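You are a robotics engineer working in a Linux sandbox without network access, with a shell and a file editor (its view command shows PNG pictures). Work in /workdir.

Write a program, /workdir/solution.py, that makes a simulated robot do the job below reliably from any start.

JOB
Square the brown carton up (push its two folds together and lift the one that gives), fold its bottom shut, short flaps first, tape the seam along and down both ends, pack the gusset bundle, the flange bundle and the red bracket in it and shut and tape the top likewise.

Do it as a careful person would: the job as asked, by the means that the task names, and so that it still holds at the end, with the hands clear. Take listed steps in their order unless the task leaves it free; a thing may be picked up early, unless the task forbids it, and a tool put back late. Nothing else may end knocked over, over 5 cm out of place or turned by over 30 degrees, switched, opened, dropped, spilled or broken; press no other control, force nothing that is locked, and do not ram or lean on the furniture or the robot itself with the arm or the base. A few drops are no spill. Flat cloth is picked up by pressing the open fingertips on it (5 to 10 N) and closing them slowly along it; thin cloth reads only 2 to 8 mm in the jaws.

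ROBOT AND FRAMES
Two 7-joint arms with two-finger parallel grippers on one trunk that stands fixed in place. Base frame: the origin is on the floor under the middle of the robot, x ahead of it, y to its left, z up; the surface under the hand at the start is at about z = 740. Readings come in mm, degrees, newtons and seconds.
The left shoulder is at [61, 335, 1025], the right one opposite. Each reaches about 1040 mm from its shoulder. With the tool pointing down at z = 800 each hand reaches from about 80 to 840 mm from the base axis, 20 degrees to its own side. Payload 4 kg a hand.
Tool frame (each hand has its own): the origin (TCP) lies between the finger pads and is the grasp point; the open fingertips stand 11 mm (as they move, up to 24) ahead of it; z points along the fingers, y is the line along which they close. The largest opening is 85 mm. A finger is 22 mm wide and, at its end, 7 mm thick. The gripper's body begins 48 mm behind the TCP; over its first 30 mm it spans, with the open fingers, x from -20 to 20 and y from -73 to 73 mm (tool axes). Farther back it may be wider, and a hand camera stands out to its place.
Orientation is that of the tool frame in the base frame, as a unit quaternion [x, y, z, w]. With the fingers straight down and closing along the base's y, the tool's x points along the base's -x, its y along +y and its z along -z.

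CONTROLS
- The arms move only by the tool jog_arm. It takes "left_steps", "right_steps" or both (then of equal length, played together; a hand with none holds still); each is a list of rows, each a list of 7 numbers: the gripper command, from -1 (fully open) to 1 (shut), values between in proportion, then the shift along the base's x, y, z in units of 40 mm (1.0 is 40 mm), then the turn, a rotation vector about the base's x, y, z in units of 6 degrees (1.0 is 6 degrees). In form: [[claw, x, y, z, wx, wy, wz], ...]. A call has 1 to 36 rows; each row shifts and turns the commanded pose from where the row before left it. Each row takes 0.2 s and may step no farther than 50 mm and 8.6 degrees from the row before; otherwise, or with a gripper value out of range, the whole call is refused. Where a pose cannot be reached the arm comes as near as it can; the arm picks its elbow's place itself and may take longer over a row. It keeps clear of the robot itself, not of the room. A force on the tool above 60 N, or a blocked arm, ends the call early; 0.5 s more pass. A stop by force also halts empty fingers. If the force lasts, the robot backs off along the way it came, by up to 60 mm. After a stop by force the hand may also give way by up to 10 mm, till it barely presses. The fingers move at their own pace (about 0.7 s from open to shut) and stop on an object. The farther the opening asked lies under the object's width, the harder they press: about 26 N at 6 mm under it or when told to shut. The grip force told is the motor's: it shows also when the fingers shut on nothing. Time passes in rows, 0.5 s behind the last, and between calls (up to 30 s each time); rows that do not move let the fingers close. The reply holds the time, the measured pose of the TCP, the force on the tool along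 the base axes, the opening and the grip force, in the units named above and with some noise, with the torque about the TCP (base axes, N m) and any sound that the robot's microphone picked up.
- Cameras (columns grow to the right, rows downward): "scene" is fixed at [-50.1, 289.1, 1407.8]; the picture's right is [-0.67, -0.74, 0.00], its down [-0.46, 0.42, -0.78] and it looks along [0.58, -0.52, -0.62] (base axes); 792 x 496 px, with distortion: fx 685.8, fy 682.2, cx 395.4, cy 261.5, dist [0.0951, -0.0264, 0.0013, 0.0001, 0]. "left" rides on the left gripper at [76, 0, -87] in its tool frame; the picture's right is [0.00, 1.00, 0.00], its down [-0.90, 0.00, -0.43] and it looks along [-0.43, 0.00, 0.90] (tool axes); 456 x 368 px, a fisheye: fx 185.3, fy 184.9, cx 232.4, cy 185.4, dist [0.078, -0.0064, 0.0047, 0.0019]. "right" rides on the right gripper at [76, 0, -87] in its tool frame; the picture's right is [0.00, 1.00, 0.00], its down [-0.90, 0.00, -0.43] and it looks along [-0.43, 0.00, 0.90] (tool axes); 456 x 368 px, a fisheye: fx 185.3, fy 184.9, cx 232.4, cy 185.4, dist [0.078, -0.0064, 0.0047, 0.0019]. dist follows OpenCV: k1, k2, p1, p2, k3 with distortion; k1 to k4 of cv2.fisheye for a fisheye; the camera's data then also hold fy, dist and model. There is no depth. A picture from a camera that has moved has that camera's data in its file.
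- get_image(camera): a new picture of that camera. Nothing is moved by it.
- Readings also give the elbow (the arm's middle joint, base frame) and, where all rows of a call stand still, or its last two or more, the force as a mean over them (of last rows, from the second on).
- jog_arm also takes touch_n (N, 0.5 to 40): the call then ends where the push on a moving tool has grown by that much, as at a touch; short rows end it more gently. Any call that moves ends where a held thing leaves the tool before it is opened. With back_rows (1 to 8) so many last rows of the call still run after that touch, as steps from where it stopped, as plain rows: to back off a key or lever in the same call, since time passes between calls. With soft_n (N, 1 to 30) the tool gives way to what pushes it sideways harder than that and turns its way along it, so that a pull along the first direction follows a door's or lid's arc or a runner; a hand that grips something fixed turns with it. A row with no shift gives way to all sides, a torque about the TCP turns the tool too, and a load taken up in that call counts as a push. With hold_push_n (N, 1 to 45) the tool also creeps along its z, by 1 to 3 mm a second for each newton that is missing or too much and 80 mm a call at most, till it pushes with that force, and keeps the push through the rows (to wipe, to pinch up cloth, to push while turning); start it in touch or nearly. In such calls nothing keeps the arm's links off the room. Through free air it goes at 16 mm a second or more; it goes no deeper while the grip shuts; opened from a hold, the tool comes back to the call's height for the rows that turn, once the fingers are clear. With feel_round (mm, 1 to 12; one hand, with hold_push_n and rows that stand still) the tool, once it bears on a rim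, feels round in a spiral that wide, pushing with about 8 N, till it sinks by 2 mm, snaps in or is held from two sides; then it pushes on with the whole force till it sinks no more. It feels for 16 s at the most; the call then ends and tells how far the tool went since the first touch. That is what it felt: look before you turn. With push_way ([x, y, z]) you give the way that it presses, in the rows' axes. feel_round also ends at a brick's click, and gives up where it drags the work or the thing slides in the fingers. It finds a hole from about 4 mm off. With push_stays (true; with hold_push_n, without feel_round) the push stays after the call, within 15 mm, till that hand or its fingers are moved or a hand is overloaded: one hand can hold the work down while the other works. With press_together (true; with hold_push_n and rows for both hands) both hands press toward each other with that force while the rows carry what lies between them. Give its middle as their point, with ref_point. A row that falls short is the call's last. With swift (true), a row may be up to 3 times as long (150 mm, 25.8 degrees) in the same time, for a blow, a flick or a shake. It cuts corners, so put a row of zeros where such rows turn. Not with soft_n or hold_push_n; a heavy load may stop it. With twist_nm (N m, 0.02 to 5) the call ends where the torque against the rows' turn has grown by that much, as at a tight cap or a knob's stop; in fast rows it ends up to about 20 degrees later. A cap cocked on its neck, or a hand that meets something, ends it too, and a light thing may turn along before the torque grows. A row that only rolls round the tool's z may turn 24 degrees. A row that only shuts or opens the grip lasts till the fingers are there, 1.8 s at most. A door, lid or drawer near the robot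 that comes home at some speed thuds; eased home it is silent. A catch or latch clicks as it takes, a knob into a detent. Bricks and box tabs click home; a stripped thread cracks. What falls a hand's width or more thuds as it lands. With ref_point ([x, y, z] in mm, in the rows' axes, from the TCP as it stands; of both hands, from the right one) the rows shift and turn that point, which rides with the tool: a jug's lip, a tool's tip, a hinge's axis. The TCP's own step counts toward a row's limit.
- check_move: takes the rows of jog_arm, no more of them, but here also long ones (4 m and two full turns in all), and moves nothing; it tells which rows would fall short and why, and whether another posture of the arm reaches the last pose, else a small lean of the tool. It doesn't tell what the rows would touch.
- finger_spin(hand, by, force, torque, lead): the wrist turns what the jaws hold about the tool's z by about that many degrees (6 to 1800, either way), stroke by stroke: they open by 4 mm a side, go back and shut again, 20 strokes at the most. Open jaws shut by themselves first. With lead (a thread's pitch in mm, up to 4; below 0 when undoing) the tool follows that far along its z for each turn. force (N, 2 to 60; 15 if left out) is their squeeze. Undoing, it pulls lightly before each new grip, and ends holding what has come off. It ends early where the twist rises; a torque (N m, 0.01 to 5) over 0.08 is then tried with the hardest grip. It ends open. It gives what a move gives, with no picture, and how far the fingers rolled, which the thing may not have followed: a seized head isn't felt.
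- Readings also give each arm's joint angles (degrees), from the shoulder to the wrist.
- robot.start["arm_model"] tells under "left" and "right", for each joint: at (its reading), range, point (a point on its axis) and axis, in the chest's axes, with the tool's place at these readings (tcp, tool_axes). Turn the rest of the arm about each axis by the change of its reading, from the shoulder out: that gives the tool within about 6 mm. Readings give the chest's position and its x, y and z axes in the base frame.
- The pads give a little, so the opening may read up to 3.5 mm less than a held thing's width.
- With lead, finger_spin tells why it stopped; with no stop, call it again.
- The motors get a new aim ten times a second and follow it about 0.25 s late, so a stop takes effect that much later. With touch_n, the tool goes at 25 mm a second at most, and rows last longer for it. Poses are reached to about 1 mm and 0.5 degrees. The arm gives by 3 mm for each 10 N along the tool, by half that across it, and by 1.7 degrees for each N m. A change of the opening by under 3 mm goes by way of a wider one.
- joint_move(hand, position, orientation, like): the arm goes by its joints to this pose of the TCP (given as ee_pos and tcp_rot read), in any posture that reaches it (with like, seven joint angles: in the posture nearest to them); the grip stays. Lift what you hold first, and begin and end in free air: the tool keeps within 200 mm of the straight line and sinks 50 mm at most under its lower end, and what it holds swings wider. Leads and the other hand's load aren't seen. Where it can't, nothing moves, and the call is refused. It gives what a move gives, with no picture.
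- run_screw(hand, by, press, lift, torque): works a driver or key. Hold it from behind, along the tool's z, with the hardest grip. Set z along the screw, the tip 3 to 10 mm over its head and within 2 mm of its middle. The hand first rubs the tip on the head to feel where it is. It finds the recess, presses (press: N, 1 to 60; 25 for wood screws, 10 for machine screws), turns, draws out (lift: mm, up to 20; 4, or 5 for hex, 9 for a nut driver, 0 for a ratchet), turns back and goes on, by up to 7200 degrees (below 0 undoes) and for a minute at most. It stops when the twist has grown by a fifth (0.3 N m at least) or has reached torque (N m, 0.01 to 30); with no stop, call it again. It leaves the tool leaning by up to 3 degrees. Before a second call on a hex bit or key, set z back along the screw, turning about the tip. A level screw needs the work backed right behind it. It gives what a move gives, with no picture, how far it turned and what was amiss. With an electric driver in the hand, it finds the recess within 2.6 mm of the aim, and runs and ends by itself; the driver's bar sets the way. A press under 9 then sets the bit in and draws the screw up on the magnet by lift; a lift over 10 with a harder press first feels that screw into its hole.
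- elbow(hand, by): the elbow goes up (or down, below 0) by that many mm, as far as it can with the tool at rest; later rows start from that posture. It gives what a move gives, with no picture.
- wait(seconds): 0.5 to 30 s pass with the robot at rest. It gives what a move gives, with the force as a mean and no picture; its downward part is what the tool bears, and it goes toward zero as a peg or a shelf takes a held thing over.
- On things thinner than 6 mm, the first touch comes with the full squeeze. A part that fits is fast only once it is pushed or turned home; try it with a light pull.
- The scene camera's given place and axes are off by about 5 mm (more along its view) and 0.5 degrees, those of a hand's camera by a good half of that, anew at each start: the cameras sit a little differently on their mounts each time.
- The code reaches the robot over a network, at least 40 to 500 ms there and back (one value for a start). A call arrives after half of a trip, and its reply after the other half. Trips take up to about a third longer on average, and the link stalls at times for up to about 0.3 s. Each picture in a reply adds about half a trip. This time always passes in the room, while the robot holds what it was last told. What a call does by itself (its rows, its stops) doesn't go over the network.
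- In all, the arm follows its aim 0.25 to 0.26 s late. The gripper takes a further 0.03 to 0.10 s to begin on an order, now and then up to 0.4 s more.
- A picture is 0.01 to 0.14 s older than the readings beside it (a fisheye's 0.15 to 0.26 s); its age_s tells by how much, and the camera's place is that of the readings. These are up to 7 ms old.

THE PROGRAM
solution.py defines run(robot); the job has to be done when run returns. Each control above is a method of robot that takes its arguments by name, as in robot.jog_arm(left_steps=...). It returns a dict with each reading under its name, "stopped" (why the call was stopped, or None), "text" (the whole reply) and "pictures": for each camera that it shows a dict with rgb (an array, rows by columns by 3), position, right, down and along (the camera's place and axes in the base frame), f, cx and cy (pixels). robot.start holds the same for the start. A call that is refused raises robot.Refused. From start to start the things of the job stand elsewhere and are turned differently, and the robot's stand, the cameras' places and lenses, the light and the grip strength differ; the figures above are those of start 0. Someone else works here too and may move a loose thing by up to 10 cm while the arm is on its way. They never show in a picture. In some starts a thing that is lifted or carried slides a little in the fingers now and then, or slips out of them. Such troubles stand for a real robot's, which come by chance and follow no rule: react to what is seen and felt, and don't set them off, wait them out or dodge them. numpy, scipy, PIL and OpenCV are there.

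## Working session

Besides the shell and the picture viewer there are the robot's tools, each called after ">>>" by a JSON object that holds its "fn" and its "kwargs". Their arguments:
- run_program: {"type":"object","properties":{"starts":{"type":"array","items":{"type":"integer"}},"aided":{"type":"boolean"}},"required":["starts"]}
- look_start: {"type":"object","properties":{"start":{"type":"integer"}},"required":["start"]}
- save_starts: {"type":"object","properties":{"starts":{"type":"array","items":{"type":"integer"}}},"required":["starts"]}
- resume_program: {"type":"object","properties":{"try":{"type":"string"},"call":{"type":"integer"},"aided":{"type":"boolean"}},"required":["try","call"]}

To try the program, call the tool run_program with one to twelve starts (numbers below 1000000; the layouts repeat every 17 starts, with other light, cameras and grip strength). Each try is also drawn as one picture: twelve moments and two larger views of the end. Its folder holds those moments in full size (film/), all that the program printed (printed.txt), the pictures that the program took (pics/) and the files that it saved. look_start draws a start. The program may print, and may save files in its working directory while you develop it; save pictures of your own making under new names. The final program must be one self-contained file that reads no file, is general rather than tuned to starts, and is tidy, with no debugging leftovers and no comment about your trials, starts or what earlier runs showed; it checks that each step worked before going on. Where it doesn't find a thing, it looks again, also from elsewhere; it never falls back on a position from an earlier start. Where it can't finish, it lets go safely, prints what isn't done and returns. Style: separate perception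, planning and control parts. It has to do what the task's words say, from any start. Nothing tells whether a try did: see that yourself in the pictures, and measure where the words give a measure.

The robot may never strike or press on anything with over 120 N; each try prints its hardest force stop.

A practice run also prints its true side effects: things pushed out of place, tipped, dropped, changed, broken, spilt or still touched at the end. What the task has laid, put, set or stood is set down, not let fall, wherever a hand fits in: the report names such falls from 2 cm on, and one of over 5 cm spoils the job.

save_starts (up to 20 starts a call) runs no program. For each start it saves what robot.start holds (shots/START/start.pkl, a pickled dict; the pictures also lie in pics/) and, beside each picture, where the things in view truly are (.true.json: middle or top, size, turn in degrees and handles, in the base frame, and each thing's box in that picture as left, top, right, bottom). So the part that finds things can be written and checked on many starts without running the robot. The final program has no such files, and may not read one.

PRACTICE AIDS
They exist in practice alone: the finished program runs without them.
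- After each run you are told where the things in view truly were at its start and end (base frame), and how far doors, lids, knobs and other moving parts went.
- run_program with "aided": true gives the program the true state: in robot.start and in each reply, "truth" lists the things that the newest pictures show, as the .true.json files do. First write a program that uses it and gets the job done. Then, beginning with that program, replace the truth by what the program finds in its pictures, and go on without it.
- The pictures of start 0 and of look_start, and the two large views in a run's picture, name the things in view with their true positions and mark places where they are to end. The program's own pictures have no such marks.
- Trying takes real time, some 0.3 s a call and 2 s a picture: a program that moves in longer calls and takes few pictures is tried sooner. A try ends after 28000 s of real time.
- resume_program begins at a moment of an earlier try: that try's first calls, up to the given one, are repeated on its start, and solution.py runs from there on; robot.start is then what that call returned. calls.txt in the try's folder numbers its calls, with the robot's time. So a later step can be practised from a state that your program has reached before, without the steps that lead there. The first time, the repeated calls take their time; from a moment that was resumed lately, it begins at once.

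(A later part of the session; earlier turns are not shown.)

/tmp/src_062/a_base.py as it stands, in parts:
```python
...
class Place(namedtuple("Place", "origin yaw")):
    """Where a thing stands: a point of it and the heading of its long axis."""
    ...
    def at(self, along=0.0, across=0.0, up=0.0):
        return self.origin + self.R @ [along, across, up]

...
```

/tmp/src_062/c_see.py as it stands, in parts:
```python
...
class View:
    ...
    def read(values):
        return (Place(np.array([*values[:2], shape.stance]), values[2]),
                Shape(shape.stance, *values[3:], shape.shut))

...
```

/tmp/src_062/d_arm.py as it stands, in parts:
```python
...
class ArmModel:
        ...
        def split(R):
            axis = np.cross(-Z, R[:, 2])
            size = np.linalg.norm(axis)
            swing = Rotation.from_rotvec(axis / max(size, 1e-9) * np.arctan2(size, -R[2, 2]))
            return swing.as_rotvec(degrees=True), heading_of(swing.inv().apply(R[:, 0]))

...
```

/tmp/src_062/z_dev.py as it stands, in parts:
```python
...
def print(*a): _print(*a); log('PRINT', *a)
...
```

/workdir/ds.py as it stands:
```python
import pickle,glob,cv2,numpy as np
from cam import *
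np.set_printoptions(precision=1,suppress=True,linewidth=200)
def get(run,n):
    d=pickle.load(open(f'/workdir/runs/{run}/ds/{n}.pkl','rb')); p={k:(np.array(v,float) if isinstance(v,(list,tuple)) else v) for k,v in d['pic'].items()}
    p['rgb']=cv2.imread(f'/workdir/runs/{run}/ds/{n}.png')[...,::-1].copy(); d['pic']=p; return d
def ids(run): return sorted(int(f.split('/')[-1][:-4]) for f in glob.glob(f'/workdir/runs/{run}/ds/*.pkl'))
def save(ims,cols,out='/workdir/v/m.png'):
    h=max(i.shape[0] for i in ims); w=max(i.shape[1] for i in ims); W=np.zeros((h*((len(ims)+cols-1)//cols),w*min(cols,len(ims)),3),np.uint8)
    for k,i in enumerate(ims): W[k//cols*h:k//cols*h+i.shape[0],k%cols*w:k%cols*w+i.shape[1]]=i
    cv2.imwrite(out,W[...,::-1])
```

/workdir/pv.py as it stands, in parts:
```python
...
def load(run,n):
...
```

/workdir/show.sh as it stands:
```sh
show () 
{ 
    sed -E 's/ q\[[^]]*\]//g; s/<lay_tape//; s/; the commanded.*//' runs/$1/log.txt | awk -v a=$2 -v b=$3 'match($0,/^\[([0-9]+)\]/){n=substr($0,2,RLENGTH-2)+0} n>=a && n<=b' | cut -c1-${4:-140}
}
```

```bash
cd /workdir; grep -E "===|@@|PRINT|fallen" runs/063_start10[2-9]/log.txt | grep -v "=== step" | grep -v "packed, shut" | sed 's/runs.063_//; s/.log.txt//; s/.centre.: //; s/, .handles.*//' | cut -c1-150
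```

```text
start102:=== drop back 0.55 from call 59
start102:   @91 fallen [[0.75, 0.68]] None  TRUE [ 358 -557  769] 19.0 tilt 0
start102:   @@ landed back 0.55 {[358.0, -557.0, 769.0], 'yaw': 19.0, 'tilt': 0
start102:=== drop to 0.75 from call 120
start102:   @137 fallen [[0.94, 0.86]] ('[ 690 -173  769] 259.9', ['FACE_DOWN']) 
start102:   @@ landed to 0.75 None
start102:   @140 fallen [[0.98, 0.84]] ('[ 690 -173  769] 260.4', ['FACE_DOWN'])  ERR [-4  4  2] 0.4 tilt 176
start102:PRINT Trying to put back: something is in the way of the fingers.
start102:   @149 fallen [[0.98, 0.82]] ('[ 689 -173  769] 260.5', ['FACE_DOWN'])  ERR [-4  4  2] 0.5 tilt 176
start102:PRINT Not yet done: put back.
start102:   @151 fallen [[0.98, 0.8]] ('[ 689 -173  769] 260.5', ['FACE_DOWN'])  ERR [-4  4  2] 0.5 tilt 176
start102:PRINT Trying to put back: something is in the way of the fingers.
start102:   @158 fallen [[0.98, 0.83]] ('[ 689 -173  769] 260.4', ['FACE_DOWN'])  ERR [-4  4  2] 0.4 tilt 176
start102:PRINT Not yet done: put back.
start102:   @@ stuck {[685.0, -177.0, 767.0], 'yaw': -100.0, 'tilt': 176
start103:PRINT Trying to square the carton up: there was no room for the fingers beside a fold.
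start103:PRINT Not yet done: square the carton up.
start103:PRINT Not yet done: stand it bottom up.
start103:=== drop to 0.38 from call 90
start103:   @@ landed to 0.38 {[493.0, -550.0, 769.0], 'yaw': -12.0, 'tilt': 0
start103:=== drop to 1 from call 161
start103:   @181 fallen [[0.9, 0.86]] ('[606 -48 769] 247.3', ['ON_ITS_ROLL'])  ERR [ -3   7 -20] -1.7 tilt 90
start103:   @@ landed to 1 {[598.0, -48.0, 789.0], 'yaw': -111.0, 'tilt': 90
start103:   @184 fallen [[0.88, 0.81]] ('[605 -48 769] 247.0', ['ON_ITS_ROLL'])  ERR [ -3   7 -20] -2.0 tilt 90
start103:PRINT Trying to put back: the tape gun does not stay where it was seen.
start103:PRINT Not yet done: put back.
start103:PRINT Trying to put back: the tape gun does not stay where it was seen.
start103:PRINT Not yet done: put back.
start103:   @@ stuck {[549.0, -71.0, 778.0], 'yaw': -147.0, 'tilt': 10
start104:=== drop back 0.62 from call 59
start104:   @@ landed back 0.62 {[387.0, -462.0, 769.0], 'yaw': -13.0, 'tilt': 0
start104:=== drop to 0.65 from call 118
start104:   @@ landed to 0.65 {[553.0, -553.0, 769.0], 'yaw': -28.0, 'tilt': 0
start104:=== drop to 0.85 from call 172
start104:   @192 fallen [[]] None 
start104:   @194 fallen [[]] None 
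start104:   @196 fallen [[]] None 
start104:   @198 fallen [[0.96, 0.89]] ('[751  82 769] 253.8', ['FACE_DOWN']) 
start104:   @@ landed to 0.85 None
start104:   @201 fallen [[]] None  TRUE [748  83 767] -107.0 tilt 176
start104:   @203 fallen [[]] None  TRUE [748  83 767] -107.0 tilt 176
start104:   @205 fallen [[]] None  TRUE [748  83 767] -107.0 tilt 176
start104:   @207 fallen [[]] None  TRUE [748  83 767] -107.0 tilt 176
start104:   @209 fallen [[]] None  TRUE [748  83 767] -107.0 tilt 176
start104:   @211 fallen [[0.95, 0.81]] ('[752  82 769] 253.6', ['FACE_DOWN']) 
start104:PRINT Trying to put back: the right hand cannot get to where it is needed.
start104:   @219 fallen [[]] None  TRUE [748  83 767] -107.0 tilt 176
start104:   @221 fallen [[]] None  TRUE [748  83 767] -107.0 tilt 176
start104:   @223 fallen [[]] None  TRUE [748  83 767] -107.0 tilt 176
start104:   @226 fallen [[]] None  TRUE [748  83 767] -107.0 tilt 176
start104:   @228 fallen [[]] None  TRUE [748  83 767] -107.0 tilt 176
start104:   @231 fallen [[0.95, 0.81]] ('[753  82 769] 253.7', ['FACE_DOWN']) 
start104:PRINT Not yet done: put back.
start104:   @234 fallen [[]] None  TRUE [748  83 767] -107.0 tilt 176
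start104:   @236 fallen [[]] None  TRUE [748  83 767] -107.0 tilt 176
start104:   @238 fallen [[]] None  TRUE [748  83 767] -107.0 tilt 176
start104:   @240 fallen [[]] None  TRUE [748  83 767] -107.0 tilt 176
start104:   @242 fallen [[]] None  TRUE [748  83 767] -107.0 tilt 176
start104:   @244 fallen [[0.95, 0.84]] ('[752  82 769] 253.7', ['FACE_DOWN']) 
start104:PRINT Trying to put back: the right hand cannot get to where it is needed.
start104:   @252 fallen [[]] None  TRUE [748  83 767] -107.0 tilt 176
start104:   @254 fallen [[]] None  TRUE [748  83 767] -107.0 tilt 176
start104:   @256 fallen [[]] None  TRUE [748  83 767] -107.0 tilt 176
start104:   @258 fallen [[]] None  TRUE [748  83 767] -107.0 tilt 176
start104:   @260 fallen [[]] None  TRUE [748  83 767] -107.0 tilt 176
start104:   @262 fallen [[0.96, 0.81]] ('[752  82 769] 253.7', ['FACE_DOWN']) 
start104:PRINT Not yet done: put back.
start104:   @@ stuck {[748.0, 83.0, 767.0], 'yaw': -107.0, 'tilt': 176
start105:=== drop to 0.7 from call 59
start105:   @92 fallen [[0.93, 0.81]] ('[ 564 -150  769] 265.5', ['ON_ITS_ROLL'])  ERR [ -1   6 -20] -0.5 tilt 90
start105:   @@ landed to 0.7 {[558.0, -150.0, 789.0], 'yaw': -94.0, 'tilt': 90
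start105:   @95 fallen [[0.91, 0.89]] ('[ 566 -149  769] 257.8', ['ON_ITS_ROLLER'])  ERR [ -2   8 -20] -8.2 tilt 90
start105:PRINT Trying to put back: something is in the way of the fingers.
start105:   @101 fallen [[0.94, 0.9]] ('[ 566 -151  769] 258.1', ['ON_ITS_ROLLER'])  ERR [  1   8 -20] -7.9 tilt 90
start105:PRINT Not yet done: put back.
start105:   @103 fallen [[0.93, 0.91]] ('[ 566 -151  769] 258.1', ['ON_ITS_ROLLER'])  ERR [  0   8 -20] -7.9 tilt 90
start105:PRINT Trying to put back: something is in the way of the fingers.
start105:   @109 fallen [[0.93, 0.89]] ('[ 567 -150  769] 257.7', ['ON_ITS_ROLLER'])  ERR [ -1   9 -20] -8.3 tilt 90
start105:PRINT Not yet done: put back.
start105:   @@ stuck {[558.0, -150.0, 789.0], 'yaw': -94.0, 'tilt': 90
start106:=== drop to 0.8 from call 60
start106:   @93 fallen [[0.96, 0.72]] ('[ 628 -123  769] 259.6', ['FACE_DOWN'])  ERR [1 0 2] 0.6 tilt 176
start106:   @@ landed to 0.8 {[628.0, -122.0, 767.0], 'yaw': -101.0, 'tilt': 176
start106:   @96 fallen [[0.96, 0.83]] ('[ 628 -123  769] 259.3', ['FACE_DOWN'])  ERR [0 1 2] 0.3 tilt 176
start106:=== drop to 0.34 from call 115
start106:   @@ landed to 0.34 {[394.0, -516.0, 769.0], 'yaw': -8.0, 'tilt': 0
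start106:=== drop to 0.68 from call 175
start106:   @@ landed to 0.68 {[561.0, -548.0, 769.0], 'yaw': -9.0, 'tilt': 0
start106:=== drop back 0.66 from call 231
start106:PRINT Trying to drop: a hand was stopped (stopped in row 16 (right hand): the held thing left the tool; the commanded pose is now the measure
start106:   @@ landed back 0.66 {[433.0, -432.0, 769.0], 'yaw': -18.0, 'tilt': 0
start106:=== drop to 1 from call 275
start106:   @@ landed to 1 {[521.0, 2.0, 769.0], 'yaw': -145.0, 'tilt': 0
start107:=== drop to 0.9 from call 60
start107:   @@ landed to 0.9 {[635.0, 86.0, 773.0], 'yaw': -162.0, 'tilt': 10
start107:PRINT Trying to put back: the tape gun does not stay where it was seen.
start107:PRINT Not yet done: put back.
start107:PRINT Trying to put back: a hand was stopped (out of reach).
start107:=== drop back 0.52 from call 152
start107:   @@ landed back 0.52 {[455.0, -500.0, 769.0], 'yaw': -43.0, 'tilt': 0
start107:=== drop to 0.72 from call 212
start107:   @230 fallen [[0.91, 0.9]] ('[ 552 -228  769] 231.9', ['ON_ITS_ROLL'])  ERR [  1   3 -20] -0.1 tilt 90
start107:   @@ landed to 0.72 {[550.0, -225.0, 789.0], 'yaw': -128.0, 'tilt': 90
start107:   @233 fallen [[0.91, 0.81]] ('[ 548 -225  769] 234.7', ['ON_ITS_ROLL'])  ERR [  1  -1 -20] 2.7 tilt 90
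start107:   @240 fallen [[0.86, 0.75]] None  TRUE [ 528 -207  794] -138.0 tilt 60
start107:   @242 fallen [[0.83, 0.79]] None  TRUE [ 528 -207  794] -138.0 tilt 60
start107:   @246 fallen [[0.88, 0.78]] ('[ 512 -196  769] 220.4', ['ON_ITS_ROLL'])  ERR [  4 -19 -25] -1.6 tilt 60
start107:=== drop to 0.6 from call 280
start107:PRINT Trying to drop: something is in the way of the fingers.
start107:   @@ landed to 0.6 {[445.0, -499.0, 769.0], 'yaw': -16.0, 'tilt': 0
start107:=== drop to 0.83 from call 295
start107:PRINT Trying to drop: something is in the way of the fingers.
start107:   @@ landed to 0.83 {[445.0, -499.0, 769.0], 'yaw': -16.0, 'tilt': 0
start108:PRINT Trying to square the carton up: there was no room for the fingers beside a fold.
start108:PRINT Not yet done: square the carton up.
start108:=== drop to 0.62 from call 71
start108:   @@ landed to 0.62 {[520.0, -590.0, 769.0], 'yaw': -23.0, 'tilt': 0
start108:=== drop to 0.77 from call 140
start108:   @@ landed to 0.77 {[529.0, -597.0, 769.0], 'yaw': -23.0, 'tilt': 0
start108:=== drop back 0.6 from call 195
start108:   @214 fallen [[0.85, 0.77]] None  TRUE [ 326 -407  781] 1.0 tilt 90
start108:   @216 fallen [[0.78, 0.77]] None  TRUE [ 326 -407  781] 1.0 tilt 90
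start108:   @218 fallen [[]] None  TRUE [ 326 -407  781] 1.0 tilt 90
start108:   @220 fallen [[]] None  TRUE [ 326 -407  781] 1.0 tilt 90
start108:   @222 fallen [[0.85, 0.76]] None  TRUE [ 326 -407  781] 1.0 tilt 90
start108:   @224 fallen [[]] None  TRUE [ 326 -407  781] 1.0 tilt 90
start108:   @226 fallen [[]] None 
start108:PRINT Trying to look: the tape gun is not to be seen.
start108:   @@ landed back 0.6 {[326.0, -407.0, 781.0], 'yaw': 1.0, 'tilt': 90
start108:   @228 fallen [[0.86, 0.74]] None  TRUE [ 326 -407  781] 1.0 tilt 90
start108:   @230 fallen [[0.87, 0.7]] ('[ 303 -399  769] 354.9', ['ON_ITS_ROLL'])  ERR [-23   8 -12] -6.1 tilt 90
start108:   @237 fallen [[0.86, 0.69]] None  TRUE [ 322 -455  781] 0.0 tilt 90
start108:   @239 fallen [[0.75, 0.68]] None 
start108:   @241 fallen [[0.88, 0.79]] ('[ 301 -460  769] 9.3', ['ON_ITS_ROLL'])  ERR [-21  -5 -12] 9.3 tilt 90
start108:   @248 fallen [[0.8, 0.62]] None  TRUE [ 332 -507  781] 10.0 tilt 90
start108:   @250 fallen [[0.93, 0.85]] ('[ 203 -476  769] 142.1', ['ON_ITS_ROLLER'])  ERR [-121   52  -12] -47.9 tilt 90
start108:PRINT Trying to put back: something is in the way of the fingers.
start108:   @256 fallen [[0.79, 0.67]] None  TRUE [ 332 -507  781] 10.0 tilt 90
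start108:   @258 fallen [[0.79, 0.77]] None  TRUE [ 332 -507  781] 10.0 tilt 90
start108:   @260 fallen [[0.89, 0.79]] ('[ 326 -512  769] 20.3', ['ON_ITS_ROLL'])  ERR [ -7  -4 -12] 10.3 tilt 90
start108:PRINT Not yet done: put back.
start108:   @262 fallen [[0.78, 0.61]] None  TRUE [ 332 -507  781] 10.0 tilt 90
start108:   @264 fallen [[0.85, 0.72]] None  TRUE [ 332 -507  781] 10.0 tilt 90
start108:   @266 fallen [[0.85, 0.74]] None  TRUE [ 332 -507  781] 10.0 tilt 90
start108:   @268 fallen [[0.85, 0.7]] None  TRUE [ 332 -507  781] 10.0 tilt 90
start108:   @270 fallen [[0.8, 0.74]] None  TRUE [ 332 -507  781] 10.0 tilt 90
start108:   @272 fallen [[]] None  TRUE [ 332 -507  781] 10.0 tilt 90
start108:   @274 fallen [[0.77, 0.68]] None 
start108:PRINT Trying to put back: the tape gun is not to be seen.
start108:   @276 fallen [[0.78, 0.61]] None  TRUE [ 332 -507  781] 10.0 tilt 90
start108:   @278 fallen [[0.84, 0.72]] None  TRUE [ 332 -507  781] 10.0 tilt 90
start108:   @280 fallen [[0.85, 0.73]] None  TRUE [ 332 -507  781] 10.0 tilt 90
start108:   @282 fallen [[0.84, 0.77]] None  TRUE [ 332 -507  781] 10.0 tilt 90
start108:   @284 fallen [[0.79, 0.73]] None  TRUE [ 332 -507  781] 10.0 tilt 90
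start108:   @286 fallen [[]] None  TRUE [ 332 -507  781] 10.0 tilt 90
start108:   @288 fallen [[0.74, 0.67]] None 
start108:PRINT Trying to put back: the tape gun is not to be seen.
start108:PRINT Not yet done: put back.
start108:   @@ stuck {[332.0, -507.0, 781.0], 'yaw': 10.0, 'tilt': 90
start109:PRINT Not yet done: stand it bottom up.
start109:=== drop to 0.85 from call 77
start109:   @110 fallen [[0.98, 0.76]] ('[ 670 -118  769] 254.0', ['FACE_DOWN'])  ERR [-2  1  2] -0.0 tilt 176
start109:   @@ landed to 0.85 {[668.0, -120.0, 767.0], 'yaw': -106.0, 'tilt': 176
start109:   @113 fallen [[0.97, 0.86]] ('[ 669 -118  769] 254.1', ['FACE_DOWN'])  ERR [-2  1  2] 0.1 tilt 176
start109:PRINT Trying to put back: the right hand cannot get to where it is needed.
start109:   @122 fallen [[0.97, 0.85]] ('[ 669 -118  769] 254.2', ['FACE_DOWN'])  ERR [-2  1  2] 0.2 tilt 176
start109:PRINT Not yet done: put back.
start109:   @124 fallen [[0.97, 0.86]] ('[ 669 -118  769] 254.2', ['FACE_DOWN'])  ERR [-2  1  2] 0.2 tilt 176
start109:PRINT Trying to put back: the right hand cannot get to where it is needed.
start109:   @132 fallen [[0.98, 0.85]] ('[ 669 -118  769] 254.2', ['FACE_DOWN'])  ERR [-2  1  2] 0.2 tilt 176
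start109:PRINT Not yet done: put back.
start109:   @@ stuck {[668.0, -120.0, 767.0], 'yaw': -106.0, 'tilt': 176
```

```bash
cd /workdir; . show.sh; sed -n '/^\[2[5-9][0-9]\]/,$p' runs/063_start107/log.txt | sed -n '1,200p' | awk '/^\[27[0-9]\]/{f=1} f' | head -42 | cut -c1-210
```

```text
[270] put_gun_down<return_gun 715s | r [420 -512 881] F[0.4 -0.4 -4.8] g22/30 q[-6 17 30 129 -44 22 58] 
[271] put_gun_down<return_gun 717s | r [420 -511 865] F[0.9 -0.3 -3.8] g22/30 q[-11 19 25 131 -50 18 64] 
[272] put_gun_down<return_gun 719s | r [420 -510 864] F[1. 0.4 -4. ] g22/12 q[-11 19 25 131 -51 18 64] 
[273] put_gun_down<return_gun 724s | r [386 -500 779] F[0.6 -0.5 -0.9] g22/12 q[-62 40 -40 140 -57 -22 76] 
[274] put_gun_down<return_gun 725s | r [385 -500 778] F[-0.2 -0.3 0.2] g45/0 q[-62 40 -40 140 -57 -23 76] 
[275] put_gun_down<return_gun 728s | r [350 -490 881] F[0. 0.5 -0.1] g45/0 q[-16 9 22 140 -41 16 60] 
   @276 gun [[1.0]] [ 444 -500  769] -16.4  ERR [-1 -1  0] -0.4 tilt 0
[277] search<look_for_carton 731s | r [350 -492 1077] F[0.3 -1.3 -0.9] g45/0 q[-6 -12 23 114 0 58 14] 
[278] search<look_for_carton joint_move 736s | r [382 -236 1074] F[0.3 -0.7 1.1] g45/0 q[-45 15 -75 96 14 81 -15] 
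[279] search<look_for_carton 738s | l [398 145 1074] F[-1.3 0.3 -0.4] g56/0 q[22 11 -8 89 2 80 -30] | r [382 -236 1074] F[0.4 0.7 0.2] g85/0 q[-45 15 -75 96 14 81 -15] 
   @280 carton [[0.88]] [ 313 -146  864] -159.2 [91 80 55  0]  ERR [-2  0  0] -0.2 [87 95 53]
=== drop to 0.6 from call 280
[281] reach_carton<slide_to joint_move 747s | r [173 -203 1075] F[-0.3 -0.3 0.1] g85/0 q[-59 41 -148 120 23 85 107] 
[282] reach_carton<slide_to 749s | l [452 -90 1074] F[0. -0.5 -0.5] g56/0 q[37 33 -8 58 -5 83 -64] | r [173 -203 1075] F[0.1 -0.2 0.1] g55/0 q[-59 41 -148 120 23 85 107] 
[283] reach_carton<slide_to 752s | l [452 -91 999] F[0. -0.2 0.5] g56/0 q[37 34 -8 69 -5 70 -62] | r [173 -203 998] F[1.1 0.3 0.3] g55/0 q[-58 42 -141 133 28 71 105] 
   @285 carton [[0.95]] [ 310 -146  864] -158.9 [87 80 55  0]  ERR [ 0 -1  0] 0.1 [87 95 53]
[286] reach_carton<slide_to 755s | l [449 -89 1000] F[-0.1 0.4 -0.1] g56/0 q[37 34 -8 70 -5 70 -63] | r [170 -203 998] F[0.2 0.9 0.3] g55/0 q[-58 42 -142 134 28 71 105] 
[287] clamp<slide_to 760s | l [441 -90 903] F[-0.8 0.4 0.5] g56/0 q[38 38 -8 81 -6 55 -61] | r [176 -202 923] F[0. -1.1 -0.3] g55/0 q[-56 37 -127 145 36 52 106] !! right hand out of reach, approached as far as 
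PRINT Trying to drop: something is in the way of the fingers.
[288] 761s | l [440 -89 1076] F[1. 0. -0.9] g56/0 q[37 31 -10 60 -4 82 -66] | r [176 -200 1077] F[0.5 0.2 0.2] g55/0 q[-61 40 -147 120 23 84 110] 
[289] search<look_for_gun joint_move 768s | r [403 -482 1074] F[-0.5 -0.4 -0.4] g55/0 q[-70 17 -60 90 15 81 -14] 
[290] search<look_for_gun 771s | l [400 144 1075] F[0.4 -0.5 -0.3] g56/0 q[21 11 -9 89 2 80 -31] | r [403 -481 1074] F[-0.6 0.1 -1.1] g85/0 q[-69 17 -60 90 15 81 -15] 
   @291 gun [[0.99]] [ 444 -500  769] -16.1  ERR [-1 -1  0] -0.1 tilt 0
   @@ landed to 0.6 {'centre': [445.0, -499.0, 769.0], 'yaw': -16.0, 'tilt': 0, 'handles': [[351.0, -490.0, 769.0]]}
[293] search<look_for_carton joint_move 774s | r [314 -141 1074] F[-0.7 0.4 -0.7] g85/0 q[-33 24 -96 99 24 84 -29] 
[294] search<look_for_carton 776s | l [400 144 1075] F[-0.7 0.6 -0.3] g56/0 q[21 11 -9 89 2 80 -31] | r [314 -142 1074] F[0.1 -0.6 0.6] g85/0 q[-33 24 -96 99 24 84 -29] 
   @295 carton [[0.84]] [ 310 -148  864] -159.2 [87 69 53  0]  ERR [1 0 0] -0.2 [87 95 53]
=== drop to 0.83 from call 295
[296] reach_carton<slide_to joint_move 785s | r [170 -204 1075] F[0. -0.7 -0.1] g85/0 q[-59 42 -148 120 23 85 107] 
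[297] reach_carton<slide_to 787s | l [449 -94 1075] F[-1. 0.4 0.4] g56/0 q[38 33 -9 57 -4 84 -65] | r [170 -204 1075] F[-0.6 -0.7 -0.1] g55/0 q[-59 42 -148 120 23 85 107] 
[298] reach_carton<slide_to 788s | l [452 -94 1000] F[-0.5 -0.2 0.1] g56/0 q[37 35 -9 68 -5 71 -63] | r [170 -205 997] F[-0.8 -0.4 -1.2] g55/0 q[-58 42 -142 134 28 71 105] 
[299] reach_carton<slide_to 790s | l [449 -91 998] F[-0.4 -1. -0.4] g56/0 q[36 34 -10 70 -5 70 -63] | r [170 -205 997] F[-0.8 0.2 0.3] g55/0 q[-58 42 -142 134 28 71 105] 
   @301 carton [[0.95]] [ 310 -146  864] -158.8 [87 69 53  0]  ERR [ 0 -2  0] 0.2 [87 95 53]
[302] reach_carton<slide_to 793s | l [448 -87 998] F[0.2 0.4 0.4] g56/0 q[36 34 -9 71 -5 69 -63] | r [170 -203 998] F[-0.9 -0.3 -0.4] g55/0 q[-58 42 -142 134 28 71 105] 
[303] clamp<slide_to 798s | l [440 -89 902] F[0.2 -0.3 -0.1] g56/0 q[37 38 -9 82 -5 54 -62] | r [177 -201 922] F[0.2 -0.4 1.1] g55/0 q[-55 37 -126 145 36 52 105] !! right hand out of reach, approached as far as
PRINT Trying to drop: something is in the way of the fingers.
[304] 799s | l [438 -88 1074] F[-0.1 -0.4 -0.9] g56/0 q[38 31 -9 62 -5 81 -65] | r [178 -202 1075] F[-0.2 -0.3 0. ] g55/0 q[-61 41 -147 120 23 84 110] 
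[305] search<look_for_gun joint_move 806s | r [402 -482 1075] F[0.6 0. 0.6] g55/0 q[-69 17 -60 90 14 81 -14] 
[306] search<look_for_gun 809s | l [397 145 1075] F[0. 0.1 0.3] g56/0 q[22 10 -9 90 2 80 -30] | r [402 -482 1075] F[-0.2 -0.1 -0.6] g85/0 q[-69 17 -60 90 15 81 -14] 
   @307 gun [[0.99]] [ 444 -500  769] -16.2  ERR [-1 -1  0] -0.2 tilt 0
   @@ landed to 0.83 {'centre': [445.0, -499.0, 769.0], 'yaw': -16.0, 'tilt': 0, 'handles': [[351.0, -490.0, 769.0]]}
[309] search<look_for_carton joint_move 812s | r [314 -142 1075] F[1.5 -1.3 -0.4] g85/0 q[-33 25 -96 99 24 85 -29] 
```

```bash
cd /workdir; . show.sh; show 063_start109 19 40 190; echo; show 063_start103 28 52 190
```

```text
[19] reach_carton<carry joint_move 65s | l [496 -79 1075] F[-0.5 0.5 0.8] g30/0 
[20] reach_carton<carry 69s | l [496 -78 1075] F[-0.3 -0.7 0. ] g55/0 | r [581 -366 1074] F[0.9 0.4 -0.2] g55/0 
[21] reach_carton<carry 71s | l [496 -78 943] F[-1. -1. 0.] g55/0 | r [630 -379 940] F[-0.2 -1.1 0.1] g55/0 
   @23 carton [[0.96]] [ 557 -218  740] -65.7 [79  0  0  0] 
[24] reach_carton<carry 75s | l [496 -80 943] F[0.1 0.3 -0.9] g55/0 | r [631 -380 941] F[0.2 -0.3 0.3] g55/0 
[25] clamp<carry 81s | l [499 -88 828] F[-0.4 -0.1 0.3] g55/0 | r [627 -373 826] F[0.1 -0.3 0.2] g55/0 
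[26] clamp<carry 83s | l [509 -109 828] F[-5.5 10.7 1.1] g56/2 | r [618 -354 826] F[5.7 -11.7 0.6] g56/1 
[27] carry<stand_up 90s | l [440 -68 884] F[0.2 1.7 1.5] g57/0 | r [440 -322 883] F[-0.2 -1.9 -0.1] g55/0 
[28] carry<stand_up 93s | l [440 -66 861] F[-0.4 2.6 3.1] g58/0 | r [440 -323 859] F[-0.6 -2.7 0.2] g55/0 !! stopped in row 10 (left hand): the force on the tool changed by as much as was as
[29] let_go<carry 95s | l [440 -43 861] F[0.1 -0.9 -0.4] g55/0 | r [440 -346 859] F[0.1 -0.7 -0.2] g55/0 
[30] let_go<carry 97s | l [440 -23 990] F[-0.3 0.3 -0.3] g55/0 | r [440 -363 990] F[0.2 0.1 0.1] g55/0 
[31] let_go<carry 98s | l [440 -23 990] F[-0.7 -0.5 0.8] g55/0 | r [440 -369 989] F[0.8 0. 0.1] g55/0 
[32] search<look_for_carton 99s | l [442 -24 1076] F[0.5 0.9 0.6] g55/0 | r [440 -369 1076] F[-0.1 0.3 -0.5] g55/0 
[33] search<look_for_carton 108s | l [405 132 1075] F[0.3 -1. -0.8] g55/0 | r [402 -226 1075] F[1.1 0.1 0. ] g85/0 
[34] search<look_for_carton 110s | l [401 145 1075] F[-0.2 0.6 -0.3] g55/0 | r [398 -214 1075] F[-0.8 0.4 0.4] g85/0 
   @35 carton [[0.94, 0.57]] [ 439 -153  740] -82.8 [70  0  0  0] 
PRINT Not yet done: stand it bottom up.
=== step 1 stand it bottom up from call 35
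[36] reach_carton<carry joint_move 118s | l [422 -15 1075] F[-0.3 0.2 0.1] g55/0 
[37] reach_carton<carry 121s | l [422 -15 1075] F[0.7 0.1 0.1] g55/0 | r [463 -346 1075] F[0.4 0.6 -0.7] g55/0 
[38] reach_carton<carry 123s | l [420 -15 938] F[-0.3 1.2 0.1] g55/0 | r [462 -345 939] F[0.6 0.6 -0.1] g55/0 
   @40 carton [[0.96]] [ 438 -151  740] -82.4 [70  0  0  0] 

[28] square 94s | r [349 -374 924] F[0. 0.4 -0.2] g30/0 
[29] square 96s | l [372 -189 864] F[1.1 0.1 -0.3] g30/0 | r [348 -374 985] F[0.5 -0.1 0. ] g30/0 
[30] search<look_for_carton 98s | l [368 -189 1076] F[1. 0. -0.4] g30/0 | r [349 -375 1076] F[0.4 -0.7 0. ] g30/0 
[31] search<look_for_carton joint_move 105s | r [378 -375 1075] F[-0.4 -0.1 0.5] g30/0 
[32] search<look_for_carton 110s | l [399 146 1076] F[0. -0.4 0. ] g30/0 | r [378 -376 1075] F[-0.1 0.4 0.5] g85/0 
   @33 carton [[0.92]] [ 350 -369  740] -97.5 [81  0  0  0]  ERR [-4  5  0] -0.5 [82  0  0]
=== step 1 stand it bottom up from call 33
[34] reach_carton<carry joint_move 117s | l [370 -218 1075] F[-0.5 0. -0.4] g30/0 
[35] reach_carton<carry 120s | l [370 -218 1075] F[0.3 -0.7 0.1] g55/0 | r [327 -544 1075] F[0.7 0.4 -0.5] g55/0 
[36] reach_carton<carry 122s | l [368 -217 942] F[-0.6 -0.6 0.5] g55/0 | r [328 -545 941] F[0.7 0.3 -0.3] g55/0 
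   @38 carton [[0.94]] [ 347 -368  740] -97.9 [81  0  0  0] 
[39] reach_carton<carry 126s | l [367 -216 942] F[0. 0.4 -0.3] g55/0 | r [323 -544 941] F[0.2 0.3 -0.1] g55/0 
[40] clamp<carry 132s | l [366 -224 828] F[0.4 0.1 0. ] g55/0 | r [325 -535 827] F[-0.2 0.2 0.2] g55/0 
[41] clamp<carry 134s | l [366 -247 828] F[-0.2 11.3 4.3] g56/2 | r [328 -513 826] F[-2.1 -12.8 -0.6] g56/1 
[42] carry<stand_up 142s | l [439 -68 884] F[0.5 3.4 0.9] g58/1 | r [442 -323 884] F[-0.4 -3.9 -0.1] g55/1 
[43] carry<stand_up 144s | l [439 -69 872] F[-1.2 3.1 4. ] g57/3 | r [441 -324 869] F[-0.1 -3.2 -0.4] g55/1 !! stopped in row 7 (left hand): the force on the tool changed by as much as was a
[44] let_go<carry 145s | l [439 -63 871] F[-0.2 1.5 1.1] g56/0 | r [441 -328 869] F[-0.6 -1.5 -0.1] g55/1 !! stopped in row 3 (left hand): the held thing left the tool
[45] let_go<carry 146s | l [438 -43 871] F[0.5 0.5 -0.2] g56/0 | r [440 -349 869] F[0.3 -0.3 0. ] g55/0 
[46] let_go<carry 148s | l [438 -25 1001] F[-0.9 0. -0.8] g56/0 | r [442 -371 998] F[-0.3 -0.1 0.2] g55/0 
[47] search<look_for_carton 149s | l [438 -23 1074] F[-0.5 -0.7 0.5] g56/0 | r [442 -371 1075] F[-0.3 0.2 0.2] g55/0 
[48] search<look_for_carton 157s | l [402 131 1075] F[0. -0.7 0.5] g56/0 | r [402 -225 1075] F[-0.4 -0.7 0.1] g85/0 
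[49] search<look_for_carton 159s | l [399 144 1074] F[-0.5 0.8 0.2] g56/0 | r [400 -212 1075] F[0. 0. 1.3] g85/0 
   @50 carton [[0.93, 0.55]] [ 448 -178  740] -87.7 [80  0  0  0] 
PRINT Not yet done: stand it bottom up.
=== step 1 stand it bottom up from call 50
[51] reach_carton<carry joint_move 165s | l [442 -27 1075] F[-0.5 0.4 -0.5] g56/0 
[52] reach_carton<carry 168s | l [442 -27 1075] F[-1.3 0. 0.8] g56/0 | r [456 -357 1074] F[-0.1 -0.2 0.8] g55/0 
```

```bash
cd /workdir; for d in runs/06[23]_start*; do echo -n "${d#runs/} "; grep -B1 -m1 "carry<stand_up" $d/log.txt | sed -E 's/ q\[[^]]*\]//g; s/\[[0-9]+\] [a-z_<]+ [0-9]+s//; s/\| [lr] \[[^]]*\]//g; s/; the comm.*//' | tr '\n' ' ' | cut -c1-170; grep -m1 -B12 "clamp<carry" $d/log.txt | grep "@" | tail -1 | cut -c1-70; done
```

```text
062_start100   F[-1.4 12.1 3.7] g56/3  F[1.5 -12.9 -0.2] g56/2    F[-0.6 14.1 0.6] g57/3  F[0. -13.5 -1.4] g56/4  
   @25 carton [[0.95]] [ 441 -334  740] -88.7 [79  0  0  0] 
062_start85   F[-3.7 10.9 3.2] g55/3  F[4. -12.5 -0.7] g56/2    F[-0.6 13.2 -0.8] g56/2  F[-0.1 -12.9 0.2] g56/4  
   @23 carton [[0.95]] [ 514 -336  740] -69.5 [79  0  0  0]  ERR [-2 -
062_start87   F[-1.3 12.5 4. ] g56/2  F[0.3 -13. -1.3] g56/1    F[0.7 13.1 1.5] g56/4  F[-0.5 -13.8 -0.8] g56/4  
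   @24 carton [[0.96]] [ 415 -290  740] -88.1 [80  0  0  0]  ERR [-3  
062_start88   F[3.4 10.9 1.9] g56/2  F[-3.1 -10.8 -0.4] g56/1    F[-0.2 12.3 0.4] g56/4  F[0.8 -12.4 0. ] g56/4  
   @24 carton [[0.96]] [ 354 -275  740] -110.9 [80  0  0  0] 
062_start89   F[-5.1 11.7 3.1] g56/3  F[5.1 -12.9 -0.6] g56/2    F[0.8 14. -0.3] g57/4  F[0.4 -13.9 -1.1] g56/4  
   @24 carton [[0.93]] [ 485 -310  740] -66.4 [79  0  0  0]  ERR [-3  
062_start90   F[2.9 9.2 2.3] g56/1  F[-3.2 -9.5 0.9] g56/1    F[-0.8 13. 0.2] g54/3  F[0.2 -13.4 -0.5] g55/4  
   @24 carton [[0.88]] [ 447 -304  740] -108.4 [84  0  0  0]  ERR [-8 
062_start92   F[-5.8 10.2 1.7] g56/1  F[6.5 -10.1 -1.2] g56/2    F[-0.2 13.6 -0.4] g56/3  F[-0.8 -13.3 -1.8] g57/4  
   @23 carton [[0.96]] [ 558 -224  740] -64.7 [79  0  0  0] 
062_start93   F[0.2 10.8 1.5] g56/1  F[-0.4 -11.6 -0.4] g56/1    F[0.3 13.7 -0.7] g56/4  F[0.1 -13.3 -1.1] g57/4  
   @24 carton [[0.95]] [ 486 -386  740] -95.3 [80  0  0  0] 
062_start94   F[3.7 12.1 1.2] g56/2  F[-3.8 -13.1 -0.9] g55/2    F[0.2 12.1 0. ] g54/3  F[0.4 -12.4 -1.7] g55/3  
   @26 carton [[0.94]] [ 383 -270  740] -108.6 [79  0  0  0]  ERR [-2 
062_start95   F[-3.2 10.2 0.7] g56/2  F[2.8 -12.6 -0.1] g56/1    F[0.1 11.7 1.9] g57/4  F[0.3 -11.7 -2.6] g56/3  
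   @24 carton [[0.94]] [ 493 -236  740] -76.5 [79  0  0  0]  ERR [-7  
062_start97   F[-4.1 13. 1.4] g56/2  F[3.1 -15.7 1.8] g56/3    F[-0.5 13.6 -1. ] g56/4  F[0.7 -13.6 -0.4] g56/4  
   @27 carton [[0.96]] [ 405 -260  740] -75.4 [81  0  0  0]  ERR [-1 -
062_start98   F[-1.7 11.6 2.9] g56/2  F[-0.1 -12.6 0. ] g56/1    F[0.6 12.4 -0.2] g56/4  F[-0.1 -13. -0.5] g58/4  
   @24 carton [[0.96]] [ 415 -335  740] -89.1 [81  0  0  0]  ERR [-1  
063_start102   F[-5. 13.3 3. ] g56/2  F[6.1 -12.4 -0.6] g56/3    F[-0.3 13.2 -0.2] g57/3  F[0.1 -13.5 -0.1] g57/4  
   @23 carton [[0.94]] [ 517 -336  740] -68.2 [79  0  0  0]  ERR [-4  
063_start103   F[-0.2 11.3 4.3] g56/2  F[-2.1 -12.8 -0.6] g56/1    F[0.5 3.4 0.9] g58/1  F[-0.4 -3.9 -0.1] g55/1  
   @38 carton [[0.94]] [ 347 -368  740] -97.9 [81  0  0  0] 
063_start104   F[-2.3 12.9 4.1] g56/3  F[0.6 -12.8 -0.8] g55/2    F[0.4 12.6 0. ] g57/3  F[1. -12.6 -0.3] g56/3  
   @24 carton [[0.95]] [ 415 -295  740] -88.2 [78  0  0  0] 
063_start105   F[3.6 11.3 1.7] g56/2  F[-4.6 -12.2 0.8] g56/2    F[-0.3 13. -0.6] g56/4  F[0.6 -13. -0.6] g56/3  
   @24 carton [[0.95]] [ 353 -272  740] -111.6 [79  0  0  0]  ERR [-3 
063_start106   F[-4.7 12.7 3.8] g56/3  F[5.9 -12.1 0. ] g55/1    F[0.2 12.9 -0.2] g56/3  F[0.3 -12.2 -0.9] g56/3  
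   @24 carton [[0.94]] [ 485 -309  740] -66.7 [80  0  0  0] 
063_start107   F[2.1 9.8 1.4] g56/1  F[-2.7 -10.4 0. ] g56/1    F[0.2 12.2 -0.8] g57/4  F[0.8 -13. -0.7] g57/4  
   @24 carton [[0.81]] [ 447 -296  740] -108.3 [83  0  0  0]  ERR [-13
063_start108   F[1.9 11.8 2.1] g56/1  F[-2. -11.4 -1.1] g56/1    F[-0.1 12.6 -0.6] g56/2  F[-0.8 -12.3 -0.5] g56/2  
   @36 carton [[0.96]] [ 393 -364  740] -98.3 [80  0  0  0]  ERR [-2  
063_start109   F[-5.5 10.7 1.1] g56/2  F[5.7 -11.7 0.6] g56/1    F[0.2 1.7 1.5] g57/0  F[-0.2 -1.9 -0.1] g55/0  
   @23 carton [[0.96]] [ 557 -218  740] -65.7 [79  0  0  0] 
063_start110   F[-0.5 11.9 1.9] g56/2  F[-1.1 -12. 0.2] g55/1    F[-0.5 15.5 -0.4] g57/4  F[-0.3 -15.9 -0.2] g56/4  
   @23 carton [[0.96]] [ 485 -386  740] -95.5 [81  0  0  0] 
063_start111   F[3.1 11.3 2.3] g56/2  F[-3.6 -11.9 -0.8] g56/2    F[-0.2 12.9 0.3] g56/4  F[0.8 -13.6 -1.7] g57/4  
   @25 carton [[0.95]] [ 385 -263  740] -109.0 [79  0  0  0]  ERR [-3 
063_start112   F[-4.8 12.3 4.1] g56/2  F[2.8 -14.2 -0.7] g56/2    F[0.1 12.6 -1. ] g57/4  F[0. -13.2 -0.9] g56/4  
   @25 carton [[0.95]] [ 493 -242  740] -76.4 [80  0  0  0]  ERR [-3 -
063_start113   F[-2.5 11.6 1.2] g55/2  F[2.1 -11.8 -0.2] g55/1    F[-0.1 13.1 -0.4] g56/3  F[0.6 -14. -0.1] g56/4  
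   @34 carton [[0.93]] [ 553 -328  740] -83.1 [79  0  0  0]  ERR [-4  
```

```bash
cd /workdir; ls runs/063_start109 runs/063_start109/film | head -40; cat runs/063_start109/calls.txt | sed -n 26,31p | cut -c1-200
```

```text
runs/063_start109:
calls.txt
ds
film
film.png
log.txt
pics
printed.txt
solution.py
st

runs/063_start109/film:
00_0s.png
01_22s.png
02_40s.png
03_65s.png
04_90s.png
05_118s.png
06_143s.png
07_168s.png
08_214s.png
09_289s.png
10_341s.png
11_395s.png
26 82.9 s jog_arm
27 90.3 s jog_arm
28 93.0 s jog_arm
29 95.0 s jog_arm
30 96.8 s jog_arm
31 98.2 s jog_arm
```

View /workdir/runs/063_start109/film/04_90s.png

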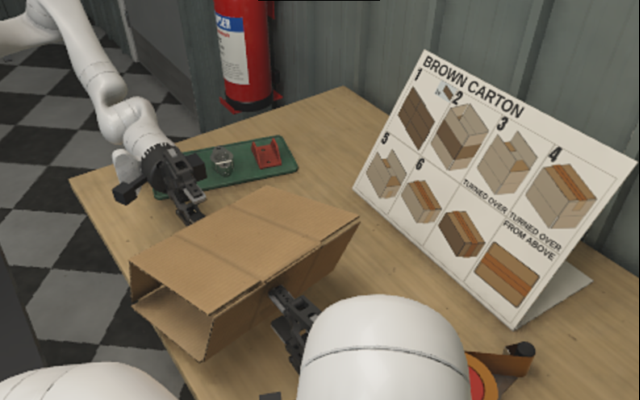

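```bash
cd /workdir; grep -h "hold \[" runs/063_start11*/log.txt runs/063_start10[2-7]/log.txt | sed -E 's/.*\]\] //; s/array//' | awk 'NR%4==1' | head -22 | cut -c1-70; grep -A1 -E "take_gun.*\]" runs/063_start103/log.txt | grep "@.* gun" | tail -12 | cut -c1-100; grep -B1 "@.* gun" runs/063_start107/log.txt | grep -A1 take_gun | grep "@" | sed -n 2,8p | cut -c1-100
```

```text
(41.2, ([-58.4, -17.5,   6.1])) TRUE 43.3 [-54.3 -17.1  -0.6]
(44.3, ([-58.7, -17.5,   4.8])) TRUE 45.5 [-55.5 -17.5   0.7]
(41.8, ([-55.4, -17.5,  -0.1])) TRUE 42.8 [-53.  -17.   -1.4]
(42.1, ([-55.1, -17.5,   0.5])) TRUE 43.1 [-54.7 -17.1  -1.1]
(43.0, ([-55.4, -17.5,   0.7])) TRUE 43.7 [-54.2 -17.6  -1.3]
(42.9, ([-56.6, -17.5,   2. ])) TRUE 43.8 [-53.  -16.7   0.2]
(45.3, ([-54.1, -17.5,  -2.6])) TRUE 44.6 [-53.6 -17.3   0.4]
(44.8, ([-55. , -17.5,  -0.7])) TRUE 45.4 [-53.3 -17.1   0.5]
(42.6, ([-52.6, -17.5,  -2.1])) TRUE 43.2 [-51.3 -17.6  -0.9]
(48.9, ([-58.5, -17.5,   3.5])) TRUE 48.8 [-55.3 -17.7   3.1]
(49.2, ([-55.3, -17.5,   2.9])) TRUE 49.2 [-53.1 -17.1   2.8]
(39.7, ([-59. , -17.5,  -2.1])) TRUE 40.1 [-58.9 -17.9  -3.3]
(41.6, ([-56. , -17.5,   1.7])) TRUE 42.7 [-54.8 -17.5  -1.1]
(42.4, ([-61.1, -17.5,   2.7])) TRUE 43.6 [-59.8 -17.8  -1.4]
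(41.4, ([-55.4, -17.5,   0. ])) TRUE 41.8 [-55.9 -17.2  -1.6]
(39.5, ([-57.5, -17.5,  -1.8])) TRUE 40.1 [-58.1 -17.7  -3.2]
   @108 gun [[1.0]] [ 455 -542  769] -11.9  ERR [3 0 0] 0.1 tilt 0
   @142 gun [[1.0]] [ 495 -551  769] -12.8  ERR [2 0 0] -0.8 tilt 0
   @167 gun [[1.0]] [ 450 -541  769] -12.3  ERR [3 0 0] -0.3 tilt 0
   @197 gun [[0.88]] [525 -64 769] -106.0  ERR [ 16 -20  -9] 41.0 tilt 10
   @203 gun [[0.88]] [525 -64 769] -106.2  ERR [ 16 -19  -9] 40.8 tilt 10
   @209 gun [[0.87]] [ 562 -101  769] 166.3  ERR [ 5 32 -9] -46.7 tilt 10
   @219 gun [[0.86]] [ 563 -101  769] 166.1  ERR [ 5 33 -9] -46.9 tilt 10
   @225 gun [[0.86]] [ 562 -101  769] 167.1  ERR [ 5 32 -9] -45.9 tilt 10
   @231 gun [[0.87]] [ 562 -101  769] 166.4  ERR [ 5 32 -9] -46.6 tilt 10
   @102 gun [[0.8, 0.66]] None  TRUE [635  86 773] -162.0 tilt 10
   @108 gun [[0.83, 0.65]] None  TRUE [635  86 773] -162.0 tilt 10
   @114 gun [[0.83, 0.63]] None  TRUE [635  86 773] -162.0 tilt 10
   @124 gun [[0.83, 0.64]] None  TRUE [635  86 773] -162.0 tilt 10
   @130 gun [[0.99, 0.59]] [636  85 769] -162.1  ERR [-1  1 -4] -0.1 tilt 10
   @170 gun [[1.0]] [ 454 -504  769] -14.5  ERR [-1 -1  0] -0.5 tilt 0
   @193 gun [[1.0]] [ 453 -500  769] -43.2  ERR [-1 -1  0] -0.2 tilt 0
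```

```bash
cd /workdir; cat > /tmp/v.py <<'EOF'
exec(open('/workdir/pv.py').read())
ims=[cv2.resize(load(r,n).rgb,None,fx=1.15,fy=1.15) for r,n in (('063_start108',214),('063_start108',260),('063_start105',95),('063_start102',140),('063_start102',91),('063_start103',196))]
im=np.vstack([np.hstack(ims[:3]),np.hstack(ims[3:])]); cv2.imwrite('/workdir/v/m.png',im[...,::-1])
EOF
ls runs/063_start103/ds | grep png | tr '\n' ' ' | tail -c 120; python3 /tmp/v.py
```

```text
png 37.png 38.png 4.png 50.png 54.png 55.png 66.png 69.png 7.png 70.png 79.png 8.png 81.png 82.png 90.png 93.png 94.png Traceback (most recent call last):
  File "/tmp/v.py", line 2, in <module>
    ims=[cv2.resize(load(r,n).rgb,None,fx=1.15,fy=1.15) for r,n in (('063_start108',214),('063_start108',260),('063_start105',95),('063_start102',140),('063_start102',91),('063_start103',196))]
                    ~~~~^^^^^
  File "<string>", line 25, in load
  File "/workdir/ds.py", line 5, in get
    d=pickle.load(open(f'/workdir/runs/{run}/ds/{n}.pkl','rb')); p={k:(np.array(v,float) if isinstance(v,(list,tuple)) else v) for k,v in d['pic'].items()}
                  ~~~~^^^^^^^^^^^^^^^^^^^^^^^^^^^^^^^^^^^^^^^^
FileNotFoundError: [Errno 2] No such file or directory: '/workdir/runs/063_start103/ds/196.pkl'
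```

```bash
cd /workdir; sed -i "s/('063_start103',196)/('063_start103',197)/" /tmp/v.py; python3 /tmp/v.py; grep "@.* gun" runs/063_start103/log.txt | sed -n '12,22p' | cut -c1-100; grep "@9[0-3]" runs/063_start102/log.txt | cut -c1-100
```

```text
   @184 gun [[0.71, 0.6]] None  TRUE [598 -48 789] -111.0 tilt 90
   @191 gun [[0.98, 0.77]] [552 -71 769] -146.1  ERR [-3  2 -9] 0.9 tilt 10
   @193 gun [[0.99, 0.79]] [554 -71 769] -146.2  ERR [-4  2 -9] 0.8 tilt 10
   @197 gun [[0.88]] [525 -64 769] -106.0  ERR [ 16 -20  -9] 41.0 tilt 10
   @200 gun [[0.98]] [554 -70 769] -146.1  ERR [-5  1 -9] 0.9 tilt 10
   @203 gun [[0.88]] [525 -64 769] -106.2  ERR [ 16 -19  -9] 40.8 tilt 10
   @206 gun [[0.99, 0.8]] [554 -70 769] -146.2  ERR [-5  1 -9] 0.8 tilt 10
   @209 gun [[0.87]] [ 562 -101  769] 166.3  ERR [ 5 32 -9] -46.7 tilt 10
   @212 gun [[0.99]] [554 -70 769] -146.1  ERR [-5  2 -9] 0.9 tilt 10
   @214 gun [[0.99]] [554 -70 769] -146.2  ERR [-5  2 -9] 0.8 tilt 10
   @216 gun [[0.99, 0.8]] [554 -70 769] -146.2  ERR [-5  2 -9] 0.8 tilt 10
   @91 gun [[]] None  TRUE [ 358 -557  769] 19.0 tilt 0
   @91 fallen [[0.75, 0.68]] None  TRUE [ 358 -557  769] 19.0 tilt 0
```

View /workdir/v/m.png

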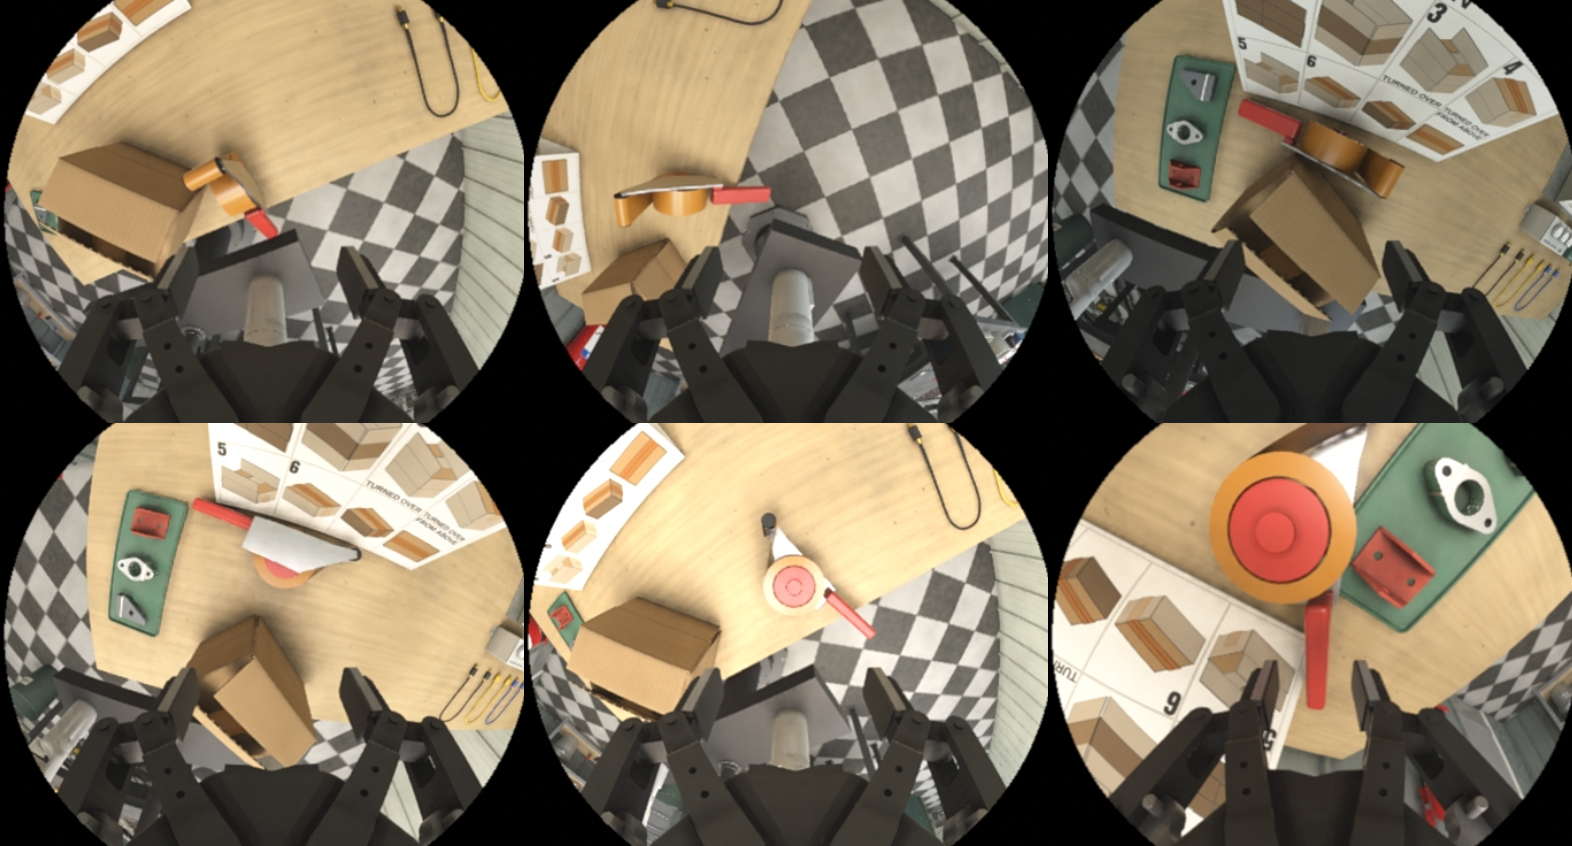

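```bash
cd /workdir; cat > /tmp/v.py <<'EOF'
exec(open('/workdir/pv.py').read())
L={}
for f in glob.glob('/workdir/runs/06[0-3]_start*/ds/*.pkl'):
    s=int(f.split('start')[1].split('/')[0])%17; n=int(f.split('/')[-1][:-4])
    if n>12 or s in L: continue
    t=pickle.load(open(f,'rb'))['truth'].get('carton leaflet')
    if t: L[s]=t
for s in sorted(L):
    p=Place(np.array(L[s]['centre'],float),L[s]['yaw']); print(s,p.at(210,-96)[:2].round(),p.at(-210,-96)[:2].round())
EOF
python3 /tmp/v.py
```

```text
0 [ 714. -490.] [685. -71.]
3 [ 610. -413.] [596.   7.]
4 [ 683. -433.] [726. -15.]
5 [ 721. -490.] [663. -74.]
6 [ 704. -472.] [696. -52.]
10 [ 677. -461.] [640. -42.]
11 [ 671. -473.] [751. -61.]
12 [ 571. -375.] [715.  20.]
13 [ 668. -372.] [705.  47.]
16 [ 618. -352.] [655.  67.]
```

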